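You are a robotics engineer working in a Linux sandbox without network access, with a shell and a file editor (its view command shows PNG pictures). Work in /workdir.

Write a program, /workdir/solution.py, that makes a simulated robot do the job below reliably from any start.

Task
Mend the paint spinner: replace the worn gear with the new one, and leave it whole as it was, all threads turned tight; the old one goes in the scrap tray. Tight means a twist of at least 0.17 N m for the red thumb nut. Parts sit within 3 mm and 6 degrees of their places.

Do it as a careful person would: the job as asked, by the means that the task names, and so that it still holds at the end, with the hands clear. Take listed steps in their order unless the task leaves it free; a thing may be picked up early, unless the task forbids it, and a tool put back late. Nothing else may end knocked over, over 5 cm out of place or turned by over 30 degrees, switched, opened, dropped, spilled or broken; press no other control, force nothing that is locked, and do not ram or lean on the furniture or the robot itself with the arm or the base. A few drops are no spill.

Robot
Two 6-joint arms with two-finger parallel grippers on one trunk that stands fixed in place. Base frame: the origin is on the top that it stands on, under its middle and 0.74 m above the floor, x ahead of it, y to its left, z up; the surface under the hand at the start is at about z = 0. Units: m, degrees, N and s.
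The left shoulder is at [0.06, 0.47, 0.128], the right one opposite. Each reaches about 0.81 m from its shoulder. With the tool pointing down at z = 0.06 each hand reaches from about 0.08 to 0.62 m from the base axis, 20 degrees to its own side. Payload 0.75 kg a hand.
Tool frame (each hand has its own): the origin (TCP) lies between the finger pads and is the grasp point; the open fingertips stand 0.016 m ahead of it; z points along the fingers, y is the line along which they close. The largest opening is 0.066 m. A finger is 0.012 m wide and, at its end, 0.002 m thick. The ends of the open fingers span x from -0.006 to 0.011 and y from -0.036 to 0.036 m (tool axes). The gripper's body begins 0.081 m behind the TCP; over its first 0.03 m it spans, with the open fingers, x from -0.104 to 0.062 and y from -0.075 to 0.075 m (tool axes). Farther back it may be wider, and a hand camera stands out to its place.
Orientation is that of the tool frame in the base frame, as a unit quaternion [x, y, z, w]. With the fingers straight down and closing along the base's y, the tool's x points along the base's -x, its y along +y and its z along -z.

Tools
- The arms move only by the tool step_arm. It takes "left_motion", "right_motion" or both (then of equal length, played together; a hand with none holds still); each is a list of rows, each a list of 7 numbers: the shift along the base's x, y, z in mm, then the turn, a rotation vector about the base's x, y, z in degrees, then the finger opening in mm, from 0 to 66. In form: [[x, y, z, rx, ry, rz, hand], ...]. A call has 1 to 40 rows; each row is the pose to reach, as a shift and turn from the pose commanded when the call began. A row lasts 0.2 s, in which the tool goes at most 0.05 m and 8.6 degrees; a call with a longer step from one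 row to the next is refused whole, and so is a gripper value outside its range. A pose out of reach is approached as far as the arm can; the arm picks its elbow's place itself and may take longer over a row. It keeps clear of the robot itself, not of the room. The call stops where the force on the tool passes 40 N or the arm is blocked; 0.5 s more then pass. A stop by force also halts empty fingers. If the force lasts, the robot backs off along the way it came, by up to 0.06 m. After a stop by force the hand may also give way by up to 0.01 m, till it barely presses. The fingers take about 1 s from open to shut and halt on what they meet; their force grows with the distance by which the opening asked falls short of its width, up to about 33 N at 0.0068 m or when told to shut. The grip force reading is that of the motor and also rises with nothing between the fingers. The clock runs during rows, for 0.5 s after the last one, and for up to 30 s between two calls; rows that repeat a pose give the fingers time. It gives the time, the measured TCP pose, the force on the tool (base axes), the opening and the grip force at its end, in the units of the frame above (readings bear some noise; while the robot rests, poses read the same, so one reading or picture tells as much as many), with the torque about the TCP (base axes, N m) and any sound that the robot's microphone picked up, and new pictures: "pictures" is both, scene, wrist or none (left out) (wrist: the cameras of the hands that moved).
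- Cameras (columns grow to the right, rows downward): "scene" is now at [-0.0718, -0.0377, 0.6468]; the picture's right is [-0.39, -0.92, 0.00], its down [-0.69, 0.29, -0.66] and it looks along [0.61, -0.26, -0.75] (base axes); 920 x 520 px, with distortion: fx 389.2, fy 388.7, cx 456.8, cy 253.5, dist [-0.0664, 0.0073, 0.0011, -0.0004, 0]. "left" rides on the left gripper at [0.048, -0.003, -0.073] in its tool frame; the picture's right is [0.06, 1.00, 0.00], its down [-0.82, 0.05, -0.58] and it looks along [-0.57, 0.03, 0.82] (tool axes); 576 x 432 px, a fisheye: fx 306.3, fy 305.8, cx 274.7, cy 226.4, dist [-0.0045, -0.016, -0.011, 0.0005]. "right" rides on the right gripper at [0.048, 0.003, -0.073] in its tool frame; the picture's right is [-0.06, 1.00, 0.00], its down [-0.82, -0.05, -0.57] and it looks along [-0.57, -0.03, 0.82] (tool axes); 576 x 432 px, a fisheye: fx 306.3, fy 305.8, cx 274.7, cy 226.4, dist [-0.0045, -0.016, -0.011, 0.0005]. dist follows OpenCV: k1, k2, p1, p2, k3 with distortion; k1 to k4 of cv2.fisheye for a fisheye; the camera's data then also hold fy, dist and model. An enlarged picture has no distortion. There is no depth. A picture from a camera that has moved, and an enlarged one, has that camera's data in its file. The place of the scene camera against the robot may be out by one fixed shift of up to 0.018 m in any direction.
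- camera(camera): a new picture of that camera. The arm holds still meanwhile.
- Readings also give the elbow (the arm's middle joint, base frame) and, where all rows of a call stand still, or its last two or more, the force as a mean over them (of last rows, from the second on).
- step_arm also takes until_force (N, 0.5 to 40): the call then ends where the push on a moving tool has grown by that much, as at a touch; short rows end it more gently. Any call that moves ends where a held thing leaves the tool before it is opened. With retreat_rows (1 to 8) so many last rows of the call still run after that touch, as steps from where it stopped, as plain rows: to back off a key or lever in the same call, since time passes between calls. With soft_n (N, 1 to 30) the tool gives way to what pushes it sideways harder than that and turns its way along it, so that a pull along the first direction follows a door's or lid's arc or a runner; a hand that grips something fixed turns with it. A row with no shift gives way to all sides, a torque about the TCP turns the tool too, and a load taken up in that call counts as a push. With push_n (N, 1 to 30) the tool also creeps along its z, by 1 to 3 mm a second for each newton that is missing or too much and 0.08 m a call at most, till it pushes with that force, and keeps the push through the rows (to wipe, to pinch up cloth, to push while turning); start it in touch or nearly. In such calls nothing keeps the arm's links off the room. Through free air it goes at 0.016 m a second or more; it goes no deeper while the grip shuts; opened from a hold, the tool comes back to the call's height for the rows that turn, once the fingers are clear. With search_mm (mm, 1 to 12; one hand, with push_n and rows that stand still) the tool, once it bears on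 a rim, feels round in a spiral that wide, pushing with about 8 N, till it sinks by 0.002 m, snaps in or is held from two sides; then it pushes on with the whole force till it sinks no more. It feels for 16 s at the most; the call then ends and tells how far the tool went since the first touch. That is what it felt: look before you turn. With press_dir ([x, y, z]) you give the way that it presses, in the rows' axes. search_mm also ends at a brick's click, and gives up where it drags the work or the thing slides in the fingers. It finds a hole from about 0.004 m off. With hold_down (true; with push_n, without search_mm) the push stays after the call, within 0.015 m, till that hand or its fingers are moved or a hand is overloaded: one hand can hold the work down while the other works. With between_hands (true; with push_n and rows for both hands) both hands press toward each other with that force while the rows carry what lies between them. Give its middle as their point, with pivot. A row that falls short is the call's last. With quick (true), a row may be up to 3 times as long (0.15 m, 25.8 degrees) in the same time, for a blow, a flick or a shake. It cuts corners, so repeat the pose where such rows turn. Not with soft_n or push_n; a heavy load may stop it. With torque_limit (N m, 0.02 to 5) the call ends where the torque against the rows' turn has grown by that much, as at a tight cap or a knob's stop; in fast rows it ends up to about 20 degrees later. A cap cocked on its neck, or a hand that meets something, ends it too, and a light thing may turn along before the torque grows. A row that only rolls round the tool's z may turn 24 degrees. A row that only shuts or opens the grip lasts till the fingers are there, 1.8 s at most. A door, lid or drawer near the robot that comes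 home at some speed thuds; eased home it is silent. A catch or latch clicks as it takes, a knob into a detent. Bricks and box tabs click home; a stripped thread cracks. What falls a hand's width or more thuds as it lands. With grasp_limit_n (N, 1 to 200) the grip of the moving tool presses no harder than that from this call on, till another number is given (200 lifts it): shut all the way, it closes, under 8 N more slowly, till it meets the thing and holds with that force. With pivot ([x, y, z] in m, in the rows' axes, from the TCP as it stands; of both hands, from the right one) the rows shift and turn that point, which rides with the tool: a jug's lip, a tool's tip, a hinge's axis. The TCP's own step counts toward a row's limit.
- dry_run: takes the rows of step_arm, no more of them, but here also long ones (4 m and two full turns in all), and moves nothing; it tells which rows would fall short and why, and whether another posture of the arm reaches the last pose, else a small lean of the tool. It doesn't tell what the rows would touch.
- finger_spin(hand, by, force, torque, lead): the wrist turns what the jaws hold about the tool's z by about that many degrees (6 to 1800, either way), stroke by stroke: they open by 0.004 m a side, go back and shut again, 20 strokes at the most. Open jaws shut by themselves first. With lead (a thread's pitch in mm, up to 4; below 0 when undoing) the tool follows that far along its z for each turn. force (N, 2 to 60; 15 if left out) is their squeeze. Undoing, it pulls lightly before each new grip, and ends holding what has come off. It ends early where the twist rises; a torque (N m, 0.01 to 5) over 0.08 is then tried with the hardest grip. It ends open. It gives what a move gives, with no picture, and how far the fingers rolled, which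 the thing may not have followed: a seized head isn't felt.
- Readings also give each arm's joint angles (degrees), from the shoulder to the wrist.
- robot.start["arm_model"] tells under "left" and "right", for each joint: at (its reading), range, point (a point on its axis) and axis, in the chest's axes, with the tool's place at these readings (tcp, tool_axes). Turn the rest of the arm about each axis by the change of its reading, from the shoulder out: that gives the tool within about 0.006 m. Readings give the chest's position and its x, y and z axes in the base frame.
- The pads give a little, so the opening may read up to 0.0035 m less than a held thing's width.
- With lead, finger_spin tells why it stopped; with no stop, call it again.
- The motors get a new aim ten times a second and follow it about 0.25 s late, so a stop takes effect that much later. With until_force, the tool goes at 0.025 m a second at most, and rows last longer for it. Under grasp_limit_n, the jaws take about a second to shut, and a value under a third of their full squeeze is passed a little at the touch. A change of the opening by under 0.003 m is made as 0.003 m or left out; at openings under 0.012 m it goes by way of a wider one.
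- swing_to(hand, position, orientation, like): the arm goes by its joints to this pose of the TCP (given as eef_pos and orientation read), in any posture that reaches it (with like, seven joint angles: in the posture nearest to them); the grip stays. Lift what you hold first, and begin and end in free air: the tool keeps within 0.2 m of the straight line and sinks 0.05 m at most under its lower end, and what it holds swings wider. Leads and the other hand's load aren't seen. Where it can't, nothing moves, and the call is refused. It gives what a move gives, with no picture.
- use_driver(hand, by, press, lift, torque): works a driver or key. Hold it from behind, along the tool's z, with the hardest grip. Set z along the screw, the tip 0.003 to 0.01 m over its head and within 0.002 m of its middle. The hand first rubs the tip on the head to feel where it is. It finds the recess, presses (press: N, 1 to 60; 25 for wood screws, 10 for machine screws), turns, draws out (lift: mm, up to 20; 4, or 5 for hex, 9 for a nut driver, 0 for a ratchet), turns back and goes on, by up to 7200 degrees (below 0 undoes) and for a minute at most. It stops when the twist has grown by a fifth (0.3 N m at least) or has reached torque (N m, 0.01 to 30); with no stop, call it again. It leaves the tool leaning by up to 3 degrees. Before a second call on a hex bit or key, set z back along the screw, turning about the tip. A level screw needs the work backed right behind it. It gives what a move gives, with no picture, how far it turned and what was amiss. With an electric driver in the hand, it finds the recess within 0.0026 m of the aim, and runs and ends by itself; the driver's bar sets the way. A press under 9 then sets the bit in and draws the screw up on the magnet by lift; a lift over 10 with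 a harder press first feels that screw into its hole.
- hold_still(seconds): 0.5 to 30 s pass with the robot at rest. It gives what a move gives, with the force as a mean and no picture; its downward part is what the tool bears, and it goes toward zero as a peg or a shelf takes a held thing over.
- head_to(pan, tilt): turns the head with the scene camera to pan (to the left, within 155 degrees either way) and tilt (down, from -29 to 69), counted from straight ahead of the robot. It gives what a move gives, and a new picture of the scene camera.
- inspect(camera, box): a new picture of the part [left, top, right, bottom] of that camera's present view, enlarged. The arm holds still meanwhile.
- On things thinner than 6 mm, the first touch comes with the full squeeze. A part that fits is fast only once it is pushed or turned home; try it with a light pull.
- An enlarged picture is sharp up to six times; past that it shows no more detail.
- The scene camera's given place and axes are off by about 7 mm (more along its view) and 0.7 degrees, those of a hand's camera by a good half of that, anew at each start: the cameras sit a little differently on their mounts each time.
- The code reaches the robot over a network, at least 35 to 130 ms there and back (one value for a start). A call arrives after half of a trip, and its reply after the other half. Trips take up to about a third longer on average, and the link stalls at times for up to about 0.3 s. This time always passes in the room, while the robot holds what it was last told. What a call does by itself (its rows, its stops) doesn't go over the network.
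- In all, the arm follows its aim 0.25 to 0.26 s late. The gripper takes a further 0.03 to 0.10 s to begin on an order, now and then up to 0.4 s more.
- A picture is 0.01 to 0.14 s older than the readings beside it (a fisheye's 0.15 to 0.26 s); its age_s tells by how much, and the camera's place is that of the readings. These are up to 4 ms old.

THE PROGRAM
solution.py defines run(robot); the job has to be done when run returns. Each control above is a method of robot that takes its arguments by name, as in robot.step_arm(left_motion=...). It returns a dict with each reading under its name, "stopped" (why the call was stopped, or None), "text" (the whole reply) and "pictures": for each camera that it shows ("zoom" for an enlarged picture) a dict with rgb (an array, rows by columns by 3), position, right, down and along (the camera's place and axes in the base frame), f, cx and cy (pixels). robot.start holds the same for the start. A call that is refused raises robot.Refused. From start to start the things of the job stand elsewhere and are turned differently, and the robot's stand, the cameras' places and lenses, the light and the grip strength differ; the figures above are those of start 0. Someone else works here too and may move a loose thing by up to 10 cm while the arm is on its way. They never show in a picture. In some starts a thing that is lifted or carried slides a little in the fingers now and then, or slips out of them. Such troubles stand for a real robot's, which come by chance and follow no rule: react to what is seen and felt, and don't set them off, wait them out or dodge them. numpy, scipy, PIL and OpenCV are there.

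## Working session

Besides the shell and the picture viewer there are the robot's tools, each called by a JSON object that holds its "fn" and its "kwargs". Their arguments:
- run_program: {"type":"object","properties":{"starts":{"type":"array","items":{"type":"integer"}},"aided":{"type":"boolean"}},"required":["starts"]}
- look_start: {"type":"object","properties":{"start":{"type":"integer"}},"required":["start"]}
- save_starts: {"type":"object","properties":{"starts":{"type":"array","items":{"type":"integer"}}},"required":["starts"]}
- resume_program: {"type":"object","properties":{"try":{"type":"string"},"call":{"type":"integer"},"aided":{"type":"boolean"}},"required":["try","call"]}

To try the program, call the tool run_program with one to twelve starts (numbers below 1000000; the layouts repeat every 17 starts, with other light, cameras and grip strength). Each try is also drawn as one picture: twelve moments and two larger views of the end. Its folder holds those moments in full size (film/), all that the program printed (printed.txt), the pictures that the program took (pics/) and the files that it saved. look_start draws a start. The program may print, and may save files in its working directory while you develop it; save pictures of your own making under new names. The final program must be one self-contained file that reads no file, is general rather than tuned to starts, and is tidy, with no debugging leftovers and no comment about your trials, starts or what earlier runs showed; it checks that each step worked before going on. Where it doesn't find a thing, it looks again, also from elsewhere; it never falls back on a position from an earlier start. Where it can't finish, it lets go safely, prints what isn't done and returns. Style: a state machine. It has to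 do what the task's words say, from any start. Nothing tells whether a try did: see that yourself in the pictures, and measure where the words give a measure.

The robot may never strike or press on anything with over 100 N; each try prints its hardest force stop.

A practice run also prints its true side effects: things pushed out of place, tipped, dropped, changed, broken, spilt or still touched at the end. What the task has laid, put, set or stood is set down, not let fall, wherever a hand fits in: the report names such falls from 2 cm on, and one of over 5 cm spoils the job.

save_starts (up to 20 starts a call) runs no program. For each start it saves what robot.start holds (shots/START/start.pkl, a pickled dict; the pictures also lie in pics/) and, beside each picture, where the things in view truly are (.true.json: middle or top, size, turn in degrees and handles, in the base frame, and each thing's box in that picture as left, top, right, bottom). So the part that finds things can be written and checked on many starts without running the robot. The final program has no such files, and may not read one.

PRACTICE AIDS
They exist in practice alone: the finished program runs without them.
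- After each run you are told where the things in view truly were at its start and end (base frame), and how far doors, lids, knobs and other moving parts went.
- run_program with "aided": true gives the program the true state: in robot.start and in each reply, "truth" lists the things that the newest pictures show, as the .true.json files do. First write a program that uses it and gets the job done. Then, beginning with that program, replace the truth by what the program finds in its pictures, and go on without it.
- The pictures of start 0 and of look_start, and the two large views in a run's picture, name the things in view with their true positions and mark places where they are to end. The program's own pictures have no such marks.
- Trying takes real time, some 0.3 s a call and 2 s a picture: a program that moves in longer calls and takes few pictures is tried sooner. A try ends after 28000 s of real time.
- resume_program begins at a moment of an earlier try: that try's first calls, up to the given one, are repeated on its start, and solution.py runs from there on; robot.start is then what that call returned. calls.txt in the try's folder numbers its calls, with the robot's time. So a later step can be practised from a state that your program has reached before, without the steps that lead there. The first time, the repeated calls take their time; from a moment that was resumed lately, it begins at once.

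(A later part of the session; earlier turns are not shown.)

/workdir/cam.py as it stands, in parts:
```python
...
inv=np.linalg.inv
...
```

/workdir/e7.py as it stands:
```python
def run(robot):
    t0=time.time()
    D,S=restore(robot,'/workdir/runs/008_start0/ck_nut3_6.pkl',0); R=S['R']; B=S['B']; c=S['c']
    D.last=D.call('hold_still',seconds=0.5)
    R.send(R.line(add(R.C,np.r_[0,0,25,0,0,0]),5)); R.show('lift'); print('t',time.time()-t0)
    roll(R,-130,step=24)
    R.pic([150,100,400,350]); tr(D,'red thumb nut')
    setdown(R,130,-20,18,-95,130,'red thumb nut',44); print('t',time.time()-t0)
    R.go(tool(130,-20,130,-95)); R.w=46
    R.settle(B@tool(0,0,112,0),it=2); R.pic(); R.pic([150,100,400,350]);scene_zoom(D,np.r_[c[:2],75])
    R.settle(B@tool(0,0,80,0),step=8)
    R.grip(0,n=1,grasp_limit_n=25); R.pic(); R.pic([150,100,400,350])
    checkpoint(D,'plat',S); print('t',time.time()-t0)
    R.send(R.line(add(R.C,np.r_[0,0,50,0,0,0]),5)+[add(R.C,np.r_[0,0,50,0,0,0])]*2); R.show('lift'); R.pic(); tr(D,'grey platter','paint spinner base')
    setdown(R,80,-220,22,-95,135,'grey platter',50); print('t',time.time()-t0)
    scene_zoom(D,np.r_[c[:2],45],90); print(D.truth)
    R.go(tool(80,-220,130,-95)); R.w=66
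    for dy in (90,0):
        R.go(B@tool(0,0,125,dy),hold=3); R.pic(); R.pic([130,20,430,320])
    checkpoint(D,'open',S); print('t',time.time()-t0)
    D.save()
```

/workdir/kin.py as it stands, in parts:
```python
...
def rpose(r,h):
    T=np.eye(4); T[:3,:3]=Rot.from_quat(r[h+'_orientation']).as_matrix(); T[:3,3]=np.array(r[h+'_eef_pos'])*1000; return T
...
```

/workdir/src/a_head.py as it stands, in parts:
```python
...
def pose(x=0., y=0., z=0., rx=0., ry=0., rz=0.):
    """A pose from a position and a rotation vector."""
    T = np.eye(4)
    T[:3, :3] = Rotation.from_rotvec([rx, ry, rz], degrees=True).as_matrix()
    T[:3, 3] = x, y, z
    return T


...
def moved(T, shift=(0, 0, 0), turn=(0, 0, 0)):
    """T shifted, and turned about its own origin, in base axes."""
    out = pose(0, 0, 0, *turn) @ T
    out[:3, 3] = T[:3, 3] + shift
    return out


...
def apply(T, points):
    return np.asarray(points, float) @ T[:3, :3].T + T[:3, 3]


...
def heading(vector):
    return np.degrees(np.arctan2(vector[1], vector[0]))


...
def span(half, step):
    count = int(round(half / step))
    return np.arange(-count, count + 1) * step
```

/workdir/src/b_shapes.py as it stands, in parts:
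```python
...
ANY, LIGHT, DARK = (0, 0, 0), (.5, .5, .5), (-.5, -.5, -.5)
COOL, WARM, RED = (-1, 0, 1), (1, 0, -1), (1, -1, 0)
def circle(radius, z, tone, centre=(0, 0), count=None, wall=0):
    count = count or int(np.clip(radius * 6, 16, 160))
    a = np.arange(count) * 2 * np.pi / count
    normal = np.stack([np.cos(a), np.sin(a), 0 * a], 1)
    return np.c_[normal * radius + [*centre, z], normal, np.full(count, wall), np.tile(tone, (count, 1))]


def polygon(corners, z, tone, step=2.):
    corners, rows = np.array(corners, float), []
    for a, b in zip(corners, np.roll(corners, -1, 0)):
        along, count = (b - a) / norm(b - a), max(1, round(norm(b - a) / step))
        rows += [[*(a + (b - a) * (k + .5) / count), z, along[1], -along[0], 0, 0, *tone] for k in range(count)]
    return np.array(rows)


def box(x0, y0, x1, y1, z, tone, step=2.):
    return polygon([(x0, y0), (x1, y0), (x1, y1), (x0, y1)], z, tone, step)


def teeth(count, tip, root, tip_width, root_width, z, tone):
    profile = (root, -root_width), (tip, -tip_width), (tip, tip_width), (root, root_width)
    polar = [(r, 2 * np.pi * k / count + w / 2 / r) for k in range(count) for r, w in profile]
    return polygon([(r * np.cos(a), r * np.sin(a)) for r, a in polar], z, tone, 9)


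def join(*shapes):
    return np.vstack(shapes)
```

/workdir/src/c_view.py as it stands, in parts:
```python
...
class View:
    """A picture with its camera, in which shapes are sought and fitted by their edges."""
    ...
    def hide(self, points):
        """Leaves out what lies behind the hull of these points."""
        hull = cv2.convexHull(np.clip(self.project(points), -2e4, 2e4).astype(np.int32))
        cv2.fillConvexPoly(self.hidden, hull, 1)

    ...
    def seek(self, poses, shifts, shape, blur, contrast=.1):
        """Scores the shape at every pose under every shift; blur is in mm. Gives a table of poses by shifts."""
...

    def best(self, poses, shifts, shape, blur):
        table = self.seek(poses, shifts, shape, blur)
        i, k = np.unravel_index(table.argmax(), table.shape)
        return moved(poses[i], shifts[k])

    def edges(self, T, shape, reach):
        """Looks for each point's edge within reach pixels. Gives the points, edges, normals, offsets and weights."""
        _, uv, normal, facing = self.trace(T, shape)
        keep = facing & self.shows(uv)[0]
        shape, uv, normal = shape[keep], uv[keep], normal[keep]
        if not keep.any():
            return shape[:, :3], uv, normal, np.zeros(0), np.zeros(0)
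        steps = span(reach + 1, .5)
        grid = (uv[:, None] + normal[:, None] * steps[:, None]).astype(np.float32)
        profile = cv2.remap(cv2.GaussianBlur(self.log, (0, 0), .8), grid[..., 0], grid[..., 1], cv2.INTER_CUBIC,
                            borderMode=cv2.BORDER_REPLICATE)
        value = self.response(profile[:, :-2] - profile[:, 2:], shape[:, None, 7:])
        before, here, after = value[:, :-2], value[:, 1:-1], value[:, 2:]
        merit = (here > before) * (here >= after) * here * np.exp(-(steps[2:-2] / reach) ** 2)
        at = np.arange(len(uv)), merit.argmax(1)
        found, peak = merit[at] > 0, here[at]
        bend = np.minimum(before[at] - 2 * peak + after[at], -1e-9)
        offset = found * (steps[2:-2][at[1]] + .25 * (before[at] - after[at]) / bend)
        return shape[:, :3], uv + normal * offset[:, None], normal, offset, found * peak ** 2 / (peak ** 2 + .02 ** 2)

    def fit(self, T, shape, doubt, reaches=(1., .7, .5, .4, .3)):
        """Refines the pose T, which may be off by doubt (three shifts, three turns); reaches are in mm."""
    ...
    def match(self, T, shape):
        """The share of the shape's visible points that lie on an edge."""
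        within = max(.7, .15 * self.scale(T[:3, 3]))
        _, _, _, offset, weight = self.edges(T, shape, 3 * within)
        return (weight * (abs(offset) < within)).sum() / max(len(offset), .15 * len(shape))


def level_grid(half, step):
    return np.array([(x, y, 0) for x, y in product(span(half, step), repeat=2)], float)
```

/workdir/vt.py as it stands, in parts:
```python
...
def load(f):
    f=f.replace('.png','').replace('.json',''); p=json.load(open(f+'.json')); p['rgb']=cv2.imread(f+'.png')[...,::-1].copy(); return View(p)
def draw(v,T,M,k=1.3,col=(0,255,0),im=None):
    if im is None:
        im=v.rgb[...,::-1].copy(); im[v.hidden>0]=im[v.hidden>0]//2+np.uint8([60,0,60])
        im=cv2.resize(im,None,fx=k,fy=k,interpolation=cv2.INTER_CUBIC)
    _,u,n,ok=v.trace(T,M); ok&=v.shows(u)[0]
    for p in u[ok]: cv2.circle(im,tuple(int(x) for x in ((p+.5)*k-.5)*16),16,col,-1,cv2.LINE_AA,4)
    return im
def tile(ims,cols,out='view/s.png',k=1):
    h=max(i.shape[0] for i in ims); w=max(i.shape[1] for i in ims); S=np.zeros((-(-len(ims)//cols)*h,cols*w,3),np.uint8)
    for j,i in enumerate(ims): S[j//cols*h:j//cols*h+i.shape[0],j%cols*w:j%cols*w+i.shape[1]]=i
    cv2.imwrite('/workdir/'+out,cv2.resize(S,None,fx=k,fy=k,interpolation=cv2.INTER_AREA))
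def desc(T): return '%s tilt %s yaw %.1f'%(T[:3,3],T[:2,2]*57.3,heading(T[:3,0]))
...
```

```bash
cd /workdir; cat >> src/b_shapes.py <<'E'

def battery_band(x, y, green_side):
    a = np.radians(span(40, 8))
    return np.c_[0 * a + x, y + 7 * np.sin(a), 24.3 + 7 * np.cos(a),
                 np.tile([-green_side, 0, 0, 0, -1, 1, 0], (len(a), 1))]


def compound_gear(tone):
    return dict(rough=join(circle(21, 5.2, tone, count=40), circle(2.7, 21, DARK)),
                fine=join(teeth(42, 22, 20, .94, 2.1, 5.2, tone), circle(2.72, 21, DARK, count=40)),
                radius=22, height=21, period=360 / 42, grain=.25,
                width=14, tips=8, seat=(34, 17.3), pin=45.5, leeway=.6)


@dataclass(eq=False)
class Thing:
    """Something on the table. Its frame stands at the middle of its underside."""
    name: str
    rough: np.ndarray       # smooth outline, for finding it
    fine: np.ndarray        # all its edges, for measuring it
    radius: float
    height: float
    period: float = 360     # the turn after which it looks the same
    grain: float = .6       # the blur at which its fine edges still show
    round: bool = True      # whether the rough outline is the same at every turn
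    width: float = 0        # the opening that holds it
    tips: float = 0         # the height of the fingertips when they hold it
    seat: tuple = (0, 0)    # x and z of its place in the spinner's base
    pin: float = 82.1       # the height of the pin's tip that it goes over
    leeway: float = 1.      # how well it has to be centred over that tip


BASE = Thing('spinner', join(circle(79.85, 32.1, COOL, count=48), circle(77, 32.1, DARK, count=48)),
             join(circle(79.85, 32.1, COOL), circle(77, 32.1, DARK), circle(77, 15.5, LIGHT, wall=-1),
                  box(-30.2, -66.1, 30.2, -37, 20.9, ANY), battery_band(9.8, -44.5, -1), battery_band(-9.8, -59, 1),
                  *[join(circle(5.5, 40.5, ANY, (x, 0), 24), circle(1.55, 49.8, LIGHT, (x, 0))) for x in (-65, 65)]),
             radius=80, height=85)
NUT = Thing('red nut', join(circle(12.2, 14, RED, count=32), circle(3.2, 14, DARK)),
            join(teeth(36, 12.5, 11.83, .61, 1.4, 14, RED), circle(3.23, 14, DARK, count=40)),
            radius=13, height=14, period=10, grain=.2, width=24, tips=3, seat=(0, 70.5), leeway=.5)
DOTS = [(r * np.cos(2 * np.pi * k / count), r * np.sin(2 * np.pi * k / count))
        for r, count in ((40, 12), (56, 12), (70, 24)) for k in range(count)]
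PLATTER = Thing('platter', circle(79.5, 6, (-.6, .3, 1), count=64),
                join(*[circle(1.62, 6, DARK, dot, 8) for dot in DOTS]),
                radius=80, height=20, period=30, grain=.7, width=31.5, tips=8.5, seat=(0, 50.5), leeway=.8)
BRIDGE = Thing('bridge', box(-73, -14, 73, 14, 10, WARM, 6),
               join(box(-73, -14, 73, 14, 10, WARM),
                    *[circle(r, 10, (-1, 0, 0), (x, 0), 24)
                      for x, r in ((-65, 3.17), (-34, 2.77), (0, 4.2), (34, 2.77), (65, 3.17))]),
               radius=75, height=10, period=180, round=False, width=27.5, tips=1.5, seat=(0, 40.5))
BLACK = Thing('black gear', circle(26, 4.9, DARK, count=48),
              join(teeth(52, 27, 25.2, .97, 2.06, 4.9, ANY), circle(4.2, 15, ANY, count=40)),
              radius=27, height=15, period=360 / 52, grain=.25, width=18.5, tips=6.5, seat=(0, 24.2))
WORN = Thing('worn gear', **compound_gear((.6, .8, -.6)))
NEW = Thing('new gear', **compound_gear((.2, .5, .8)))
TRAY_RIM = box(-54, -54, 54, 54, 26, RED, 8)
TRAY = Thing('scrap tray', TRAY_RIM, TRAY_RIM, radius=72, height=26, period=90, grain=1.5, round=False)
BOARD_RIM = box(-150, -380, 150, 380, 8, DARK, 30)

# The edges of the fingers' inner faces when they are wide open, in the tool's x and z.
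FINGER_EDGES = join(*[polygon([(-9.3, -38), (7.5, 16), (-1.7, 16)], y, DARK, 1.)[56:] for y in (-33, 33)])


def finger_hulls(opening):
    """Points in the tool's frame that enclose each finger."""
    corners = (-3, -.7, 17), (9.5, -.7, 17), (9.5, 3.5, 17), (24, -.7, -18), (26, 18, -18), (-14, -.7, -50), (10, 25, -50)
    return [[(x, side * (opening / 2 + y), z) for x, y, z in corners] for side in (-1, 1)]

E
cat >> src/c_view.py <<'E'

def locate(view, thing, guess, spread, swivel=180):
    """Measures a thing that lies within spread mm and swivel degrees of the guess. None if it isn't there."""
    def shifts(T, half, step, depth, depth_step):
        ray = T[:3, 3] - view.pose[:3, 3]
        return (level_grid(half, step)[:, None] + span(depth, depth_step)[:, None] * ray / norm(ray)).reshape(-1, 3)

    def turned(T, half, arc):
        return [T @ pose(rz=a) for a in span(min(half, thing.period / 2), np.degrees(arc / thing.radius))]

    T = view.best([guess] if thing.round else turned(guess, swivel, 4), shifts(guess, spread, 1.5, 5, 5), thing.rough, 1.5)
    T = view.fit(T, thing.rough, [3, 3, 3, 1, 1, 2], (3, 2, 1.5))
    step = 1.25 * thing.grain
    T = view.best(turned(T, swivel if thing.round else 2, 1.5 * thing.grain), shifts(T, 4 * step, step, 4, 1),
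                  thing.fine, thing.grain)
    T = view.fit(T, thing.fine, [3, 3, 3, 3, 3, 3], thing.grain * np.array([3, 3, 2, 2, 1.5, 1, 1]))
    return T, view.match(T, thing.fine)

E
cat > g8.py <<'E'
from vt import *
import kin,sys
S=pickle.load(open('runs/014_start0/ck_empty.pkl','rb')); X=S['R']['X']
st=pickle.load(open('shots/0/start.pkl','rb')); X0=inv(kin.rpose(st,'right'))@View(st['pictures']['right']).pose
def prep(v,w):
    tool=v.pose@inv(X0); v.pose=tool@X
    for h in finger_hulls(w): v.hide(apply(tool,h))
    return tool
P='runs/014_start0/pics/'; P9='runs/009_start0/pics/'
B=pose(296,-79,7.5,rz=-99.7)
cases=[(P+'170_zoom',27.4,[(BRIDGE,None,10),(BASE,B,8)]),(P+'197_zoom',18.1,[(BLACK,None,180),(BASE,B,8)]),(P+'224_zoom',13.7,[(WORN,None,180),(BASE,B,8)]),
 (P+'191_zoom',39.4,[(BLACK,B@pose(0,0,24),180)]),(P+'218_zoom',36,[(WORN,B@pose(34,0,17),180)]),(P+'233_zoom',36,[(WORN,pose(304,-295,12),180),(TRAY,pose(303,-297,8),180)]),
 (P9+'134_zoom',31.5,[(PLATTER,None,180)]),(P9+'106_zoom',23.6,[(NUT,None,180),(PLATTER,B@pose(z=50.5),180)]),(P9+'151_zoom',66,[(BRIDGE,B@pose(z=40.5),180),(BASE,B,8)]),(P+'184_zoom',46,[(BLACK,B@pose(0,0,24),180),(WORN,B@pose(34,0,17),180),(BASE,B,8)]),
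 (P+'206_zoom',40,[(BLACK,pose(421,-220,8),180),(NEW,pose(440,-137,8),180)]),(P+'180_zoom',46,[(BRIDGE,pose(111,-89,0,rz=-170),180)])]
rng=np.random.default_rng(0); ims=[]
for f,w,L in cases:
    v=load(f); tool=prep(v,w); im=None
    for th,G,sw in L:
        held=G is None
        if held: G=tool@pose(0,0,16+th.tips)@pose(rx=180)
        out=[];t0=time.time()
        for k in range(5):
            s=3 if held else 8
            T,m=locate(v,th,G@pose(*rng.uniform(-s,s,2),rng.uniform(-3,3),*rng.uniform(-2,2,2),rng.uniform(-4,4)),s+4,sw); out.append((m,T))
        m,T=max(out,key=lambda o:o[0])
        print(f[-8:],th.name,desc(T),'m',np.array([o[0] for o in out]),'d',np.array([norm(o[1][:3,3]-T[:3,3]) for o in out]),'%.1fs'%((time.time()-t0)/5), apply(inv(tool),T[:3,3]) if held else '')
        if held: v.hide(apply(T,join(th.fine,th.fine*[1,1,0,1,1,1,1,1,1,1])[:,:3]))
        hid=v.hidden.copy(); 
        if im is None: im=draw(v,T,th.fine[:0],1.)
        v.hidden[:]=0; im=draw(v,T,th.fine,1.,im=im); v.hidden=hid
    ims.append(im)
tile(ims,4,k=.85)
E
python g8.py
```

```text
170_zoom bridge [295.85 -77.59 100.94] tilt [0.77 0.38] yaw -99.7 m [0.85 0.85 0.87 0.85 0.85] d [0.01 0.06 0.   0.02 0.07] 0.3s [-1.52  0.16 13.8 ]
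170_zoom spinner [295.89 -78.04   7.96] tilt [ 0.75 -0.14] yaw -99.7 m [0.71 0.72 0.71 0.44 0.7 ] d [0.02 0.   0.03 5.44 0.02] 1.8s 
197_zoom black gear [297.93 -76.18 100.93] tilt [0.58 0.83] yaw -96.3 m [0.78 0.77 0.77 0.78 0.77] d [0.01 0.02 0.02 0.   0.03] 0.3s [-2.39  0.43 23.85]
197_zoom spinner [296.03 -77.66   7.68] tilt [ 0.63 -0.61] yaw -99.8 m [0.79 0.81 0.79 0.79 0.78] d [0.02 0.   0.01 0.   0.02] 1.9s 
224_zoom worn gear [ 292.96 -110.91   73.46] tilt [0.74 1.3 ] yaw -102.8 m [0.84 0.85 0.82 0.83 0.84] d [0.07 0.   0.05 0.01 0.01] 0.2s [-1.51  0.47 28.61]
224_zoom spinner [297.88 -77.71   7.78] tilt [0.63 0.05] yaw -99.7 m [0.6  0.6  0.59 0.59 0.59] d [0.   0.01 0.01 0.   0.  ] 1.8s 
191_zoom black gear [297.44 -77.93  32.12] tilt [0.64 0.38] yaw -104.3 m [0.19 0.67 0.65 0.69 0.19] d [6.94 0.01 0.01 0.   7.8 ] 0.3s 
218_zoom worn gear [ 293.23 -111.92   25.66] tilt [ 0.61 -0.  ] yaw -105.5 m [0.68 0.69 0.69 0.68 0.68] d [0.01 0.01 0.   0.04 0.03] 0.2s 
233_zoom worn gear [ 303.33 -291.99   14.38] tilt [0.64 0.03] yaw -4.8 m [0.81 0.8  0.79 0.83 0.82] d [0.06 0.04 0.03 0.   0.02] 0.2s 
233_zoom scrap tray [ 301.44 -295.43   10.56] tilt [ 0.72 -0.46] yaw 17.2 m [0.91 0.91 0.91 0.91 0.91] d [0.   0.06 0.03 0.01 0.03] 0.3s 
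134_zoom platter [297.23 -78.36  60.73] tilt [0.57 2.04] yaw -98.3 m [1. 1. 1. 1. 1.] d [0.   0.   0.01 0.   0.01] 1.6s [ 0.36  0.26 22.4 ]
106_zoom red nut [297.45 -76.59 104.73] tilt [1.39 3.96] yaw -96.9 m [0.9  0.91 0.9  0.91 0.9 ] d [0.07 0.06 0.1  0.   0.24] 0.2s [-1.27  0.31 25.44]
106_zoom platter [295.6  -78.59  58.43] tilt [0.83 0.4 ] yaw -100.8 m [1. 1. 1. 1. 1.] d [0.02 0.02 0.02 0.   0.  ] 1.6s 
151_zoom bridge [295.37 -78.2   48.59] tilt [ 5.93 -0.3 ] yaw -99.2 m [0.7  0.7  0.69 0.71 0.71] d [0.05 0.14 0.07 0.11 0.  ] 0.6s 
151_zoom spinner [295.16 -78.34   7.61] tilt [0.88 0.19] yaw -99.7 m [0.67 0.67 0.67 0.67 0.67] d [0.   0.   0.01 0.   0.01] 1.8s 
184_zoom black gear [296.16 -77.88  31.86] tilt [0.66 0.43] yaw -104.2 m [0.7  0.71 0.71 0.71 0.7 ] d [0.02 0.01 0.02 0.   0.02] 0.3s 
184_zoom worn gear [ 290.49 -111.42   25.45] tilt [0.48 0.14] yaw -96.8 m [0.46 0.21 0.46 0.45 0.45] d [ 0.   11.75  0.06  0.04  0.12] 0.2s 
184_zoom spinner [295.89 -77.91   7.44] tilt [ 0.72 -0.03] yaw -99.6 m [0.74 0.73 0.74 0.74 0.74] d [0. 0. 0. 0. 0.] 1.7s 
206_zoom black gear [ 419.27 -218.52    8.95] tilt [0.79 0.07] yaw -1.8 m [0.92 0.92 0.93 0.92 0.92] d [0.   0.03 0.   0.02 0.01] 0.3s 
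206_zoom new gear [ 441.95 -137.62   10.25] tilt [ 0.67 -0.25] yaw -5.5 m [0.89 0.89 0.9  0.9  0.89] d [0.04 0.17 0.   0.14 0.1 ] 0.2s 
180_zoom bridge [110.31 -89.8   -0.32] tilt [0.34 0.47] yaw -170.2 m [0.99 0.99 0.98 0.99 0.99] d [0.02 0.02 0.02 0.03 0.  ] 0.8s 
```

View /workdir/view/s.png

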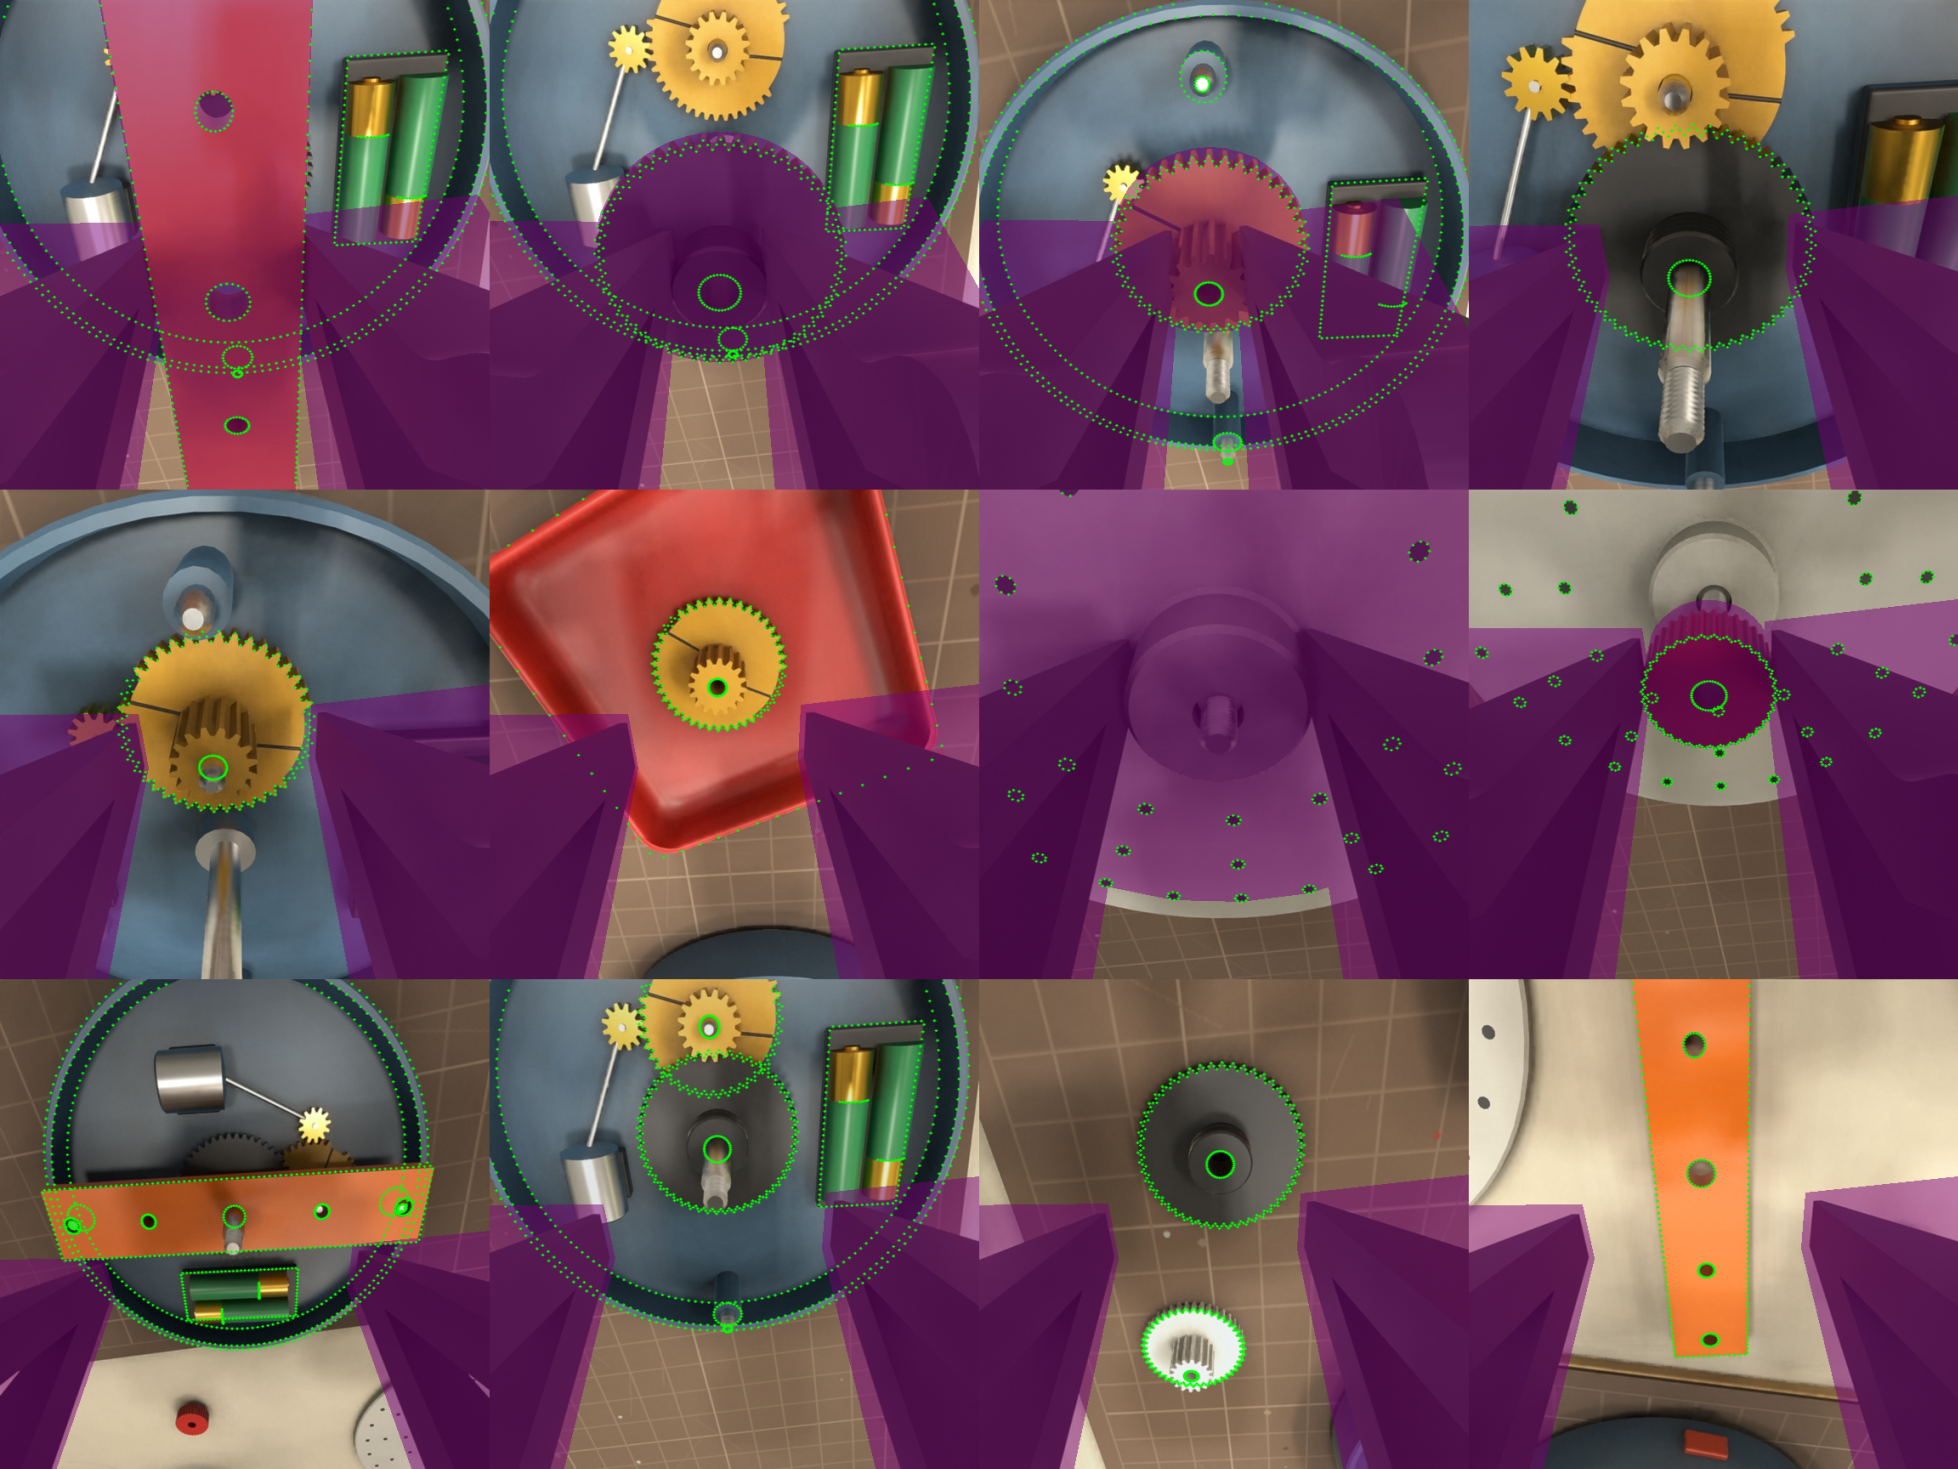

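```bash
cd /workdir; python - <<'E'
s=open('src/c_view.py').read()
a=s.index("    def best(self"); b=s.index("    def edges(self")
s=s[:a]+'''    def peaks(self, poses, shifts, shape, blur, count=1, apart=3.):
        """The best scored poses that lie well apart, with their scores."""
        table = self.seek(poses, shifts, shape, blur)
        scores, out = table.max(0), []
        for _ in range(count):
            k = scores.argmax()
            out.append((moved(poses[table[:, k].argmax()], shifts[k]), scores[k]))
            scores[norm((shifts - shifts[k])[:, :2], axis=1) < apart] = -1
        return out

'''+s[b:]
a=s.index("def locate(")
s=s[:a]+'''def locate(view, thing, guess, spread, swivel=180, least=.5):
    """Measures a thing that lies within spread mm and swivel degrees of the guess. None if it isn't there."""
    def shifts(T, half, step, depth, depth_step):
        ray = (T[:3, 3] - view.pose[:3, 3]) / norm(T[:3, 3] - view.pose[:3, 3])
        return (level_grid(half, step)[:, None] + span(depth, depth_step)[:, None] * ray).reshape(-1, 3)

    def turned(T, half, arc):
        return [T @ pose(rz=a) for a in span(min(half, thing.period / 2), np.degrees(arc / thing.radius))]

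    best, step = (0, None), 1.25 * thing.grain
    sparse = thing.fine[::3 if len(thing.fine) > 350 else 1]
    starts = [guess] if thing.round else turned(guess, swivel, 4)
    for T, _ in view.peaks(starts, shifts(guess, spread, 1.5, 5, 5), thing.rough, 1.5, count=3):
        T = view.fit(T, thing.rough, [2, 2, 2, .5, .5, 1], (3, 2, 1.5))
        (T, _), = view.peaks(turned(T, swivel if thing.round else 2, 1.5 * thing.grain),
                             shifts(T, min(4 * step, 2.5), step, 4, max(1, 2 * step)), sparse, thing.grain)
        T = view.fit(T, thing.fine, [3] * 6, thing.grain * np.array([3, 3, 2, 2, 1.5, 1, 1]))
        best = max(best, (view.match(T, thing.fine), T), key=lambda entry: entry[0])
        if best[0] > .68:
            break
    return best[1] if best[0] >= least else None


def spot(view, thing, level):
    """The likeliest places of a thing standing at this level anywhere on the table, from an overview."""
    turns = [0] if thing.round else span(thing.period / 2, np.degrees(8 / thing.radius))
    step = 2.5 if thing.round else 5
    shifts = np.array([(x, y, 0) for x in np.arange(20, 520, step) for y in np.arange(-500, 260, step)])
    blur = min(step, thing.radius / 8 + .3)
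    return view.peaks([pose(z=level, rz=a) for a in turns], shifts, thing.outline, blur, count=4, apart=thing.radius)

'''
open('src/c_view.py','w').write(s)
s=open('src/b_shapes.py').read()
s=s.replace("(26, 18, -18), (-14, -.7, -50), (10, 25, -50)","(23, 12, -18), (-11.5, -.5, -50), (10, 25, -50)")
s=s.replace("join(box(-73, -14, 73, 14, 10, WARM),","join(box(-73, -14, 73, 14, 10, (1, .2, -.6)),")
open('src/b_shapes.py','w').write(s)
E
cat > g9.py <<'E'
from vt import *
import sys
NUT.outline=circle(12.3,10,(1.2,-1.2,0),count=16); PLATTER.outline=circle(79.5,6,(-.6,.3,1),count=32); NEW.outline=circle(21,5,(.2,.5,.8),count=20); TRAY.outline=box(-54,-54,54,54,26,RED,14)
for i in range(17):
    v=load(f'shots/{i}/pics/000_scene'); t={x['name']:x for x in json.load(open(f'shots/{i}/pics/000_scene.true.json'))['things']}; line=f'{i:2d}'
    for th,n,z in((PLATTER,'grey platter',58),(NUT,'red thumb nut',78),(NEW,'new gear',8),(TRAY,'scrap tray',8)):
        t0=time.time(); c=np.array(t[n]['centre'][:2])*1000; P=spot(v,th,z)
        line+=' | '+' '.join('%.2f%s'%(s,'*%2d'%norm(T[:2,3]-c) if norm(T[:2,3]-c)<35 else '   ') for T,s in P[:3])
    t0=time.time(); sh=np.array([(x,y,0) for x in np.arange(280,400,4.) for y in np.arange(-200,60,4.)])
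    (T,s),=v.peaks([pose(rz=a) for a in span(8,1)],sh,BOARD_RIM,3); b=t.get('brown work board')
    print(line,'| %.2f'%s,T[:2,3],'%.0f'%heading(T[:3,0]),b and (b['centre'][:2],b['yaw']+90),'%.1fs'%(time.time()-t0))
E
python g9.py
```

```text
 0 | 0.86*12 0.30    0.27    | 0.88*14 0.64    0.63    | 0.91*14 0.57    0.53    | 0.85* 8 0.29    0.26    | 0.87 [ 360. -140.] 0 ([0.35, -0.132], 0.0) 0.4s
 1 | 0.75*10 0.29    0.28    | 0.89*10 0.70    0.65    | 0.92* 9 0.60    0.56    | 0.85* 7 0.32    0.31    | 0.82 [352. -56.] 0 ([0.353, -0.048], 0.0) 0.4s
 2 | 0.83* 8 0.36    0.33    | 0.88* 8 0.67    0.67    | 0.91* 9 0.67    0.57*33 | 0.81*11 0.31    0.27    | 0.78 [336. -60.] 0 ([0.338, -0.069], 0.0) 0.4s
 3 | 0.71*10 0.32    0.27    | 0.88*10 0.67    0.64    | 0.91*12 0.48    0.47    | 0.83*10 0.30    0.28    | 0.80 [348.  -4.] 2 ([0.342, -0.005], 2.0) 0.4s
 4 | 0.85* 9 0.35    0.31    | 0.88* 6 0.71    0.66    | 0.91* 7 0.74    0.58    | 0.83*15 0.33    0.30    | 0.83 [ 320. -108.] -2 ([0.331, -0.109], -1.0) 0.4s
 5 | 0.85*11 0.34    0.32    | 0.88*11 0.70    0.63    | 0.91*12 0.70    0.69    | 0.84*11 0.31    0.26    | 0.87 [340. -88.] 0 ([0.331, -0.091], 0.0) 0.4s
 6 | 0.86*14 0.29    0.27    | 0.89*11 0.69    0.67    | 0.91*16 0.59    0.59    | 0.85*21 0.29    0.23    | 0.88 [332. -16.] 2 ([0.332, -0.032], 2.0) 0.4s
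 7 | 0.80* 9 0.32    0.29    | 0.88* 9 0.65    0.65    | 0.92*10 0.60    0.60    | 0.85* 7 0.29    0.28    | 0.82 [348. -56.] -1 ([0.337, -0.05], -2.0) 0.4s
 8 | 0.80*13 0.33    0.30    | 0.88*14 0.71    0.70    | 0.68*12 0.60    0.58    | 0.83*21 0.34    0.31    | 0.82 [332. -48.] 1 ([0.349, -0.055], 1.0) 0.4s
 9 | 0.81* 7 0.36    0.30    | 0.88* 4 0.68    0.65    | 0.92* 7 0.60    0.60    | 0.83* 9 0.33    0.29    | 0.80 [320. -36.] -4 ([0.328, -0.039], -4.0) 0.4s
10 | 0.85* 6 0.26    0.25    | 0.88* 6 0.70    0.69    | 0.92*11 0.58    0.56    | 0.85*21 0.32    0.27    | 0.79 [ 320. -108.] 3 None 0.4s
11 | 0.85*19 0.34    0.33    | 0.88*18 0.70    0.69    | 0.91*19 0.69    0.54    | 0.85*20 0.28    0.27    | 0.86 [336. -44.] 0 ([0.347, -0.029], -1.0) 0.3s
12 | 0.84*10 0.33    0.33    | 0.89* 8 0.68    0.66    | 0.92*10 0.71    0.66    | 0.84*11 0.30    0.24    | 0.87 [316. -96.] 1 ([0.325, -0.088], 1.0) 0.4s
13 | 0.79*11 0.34    0.34    | 0.87*10 0.66    0.65    | 0.92*11 0.66    0.60    | 0.82*13 0.32    0.27    | 0.76 [348. -88.] 0 ([0.342, -0.095], -1.0) 0.4s
14 | 0.76* 9 0.31    0.29    | 0.89*10 0.65    0.64    | 0.92*11 0.58    0.56    | 0.83* 7 0.34    0.29    | 0.82 [324. -92.] 3 ([0.322, -0.083], 3.0) 0.4s
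15 | 0.85*21 0.30    0.30    | 0.88*21 0.85    0.69    | 0.92*22 0.60    0.59    | 0.85*28 0.29    0.24    | 0.86 [308. -64.] -1 ([0.331, -0.069], -1.0) 0.4s
16 | 0.76* 4 0.32    0.29    | 0.88* 4 0.65    0.62    | 0.91* 2 0.63    0.62    | 0.82* 3 0.32    0.30    | 0.81 [340. -36.] 0 ([0.345, -0.035], -1.0) 0.4s
```

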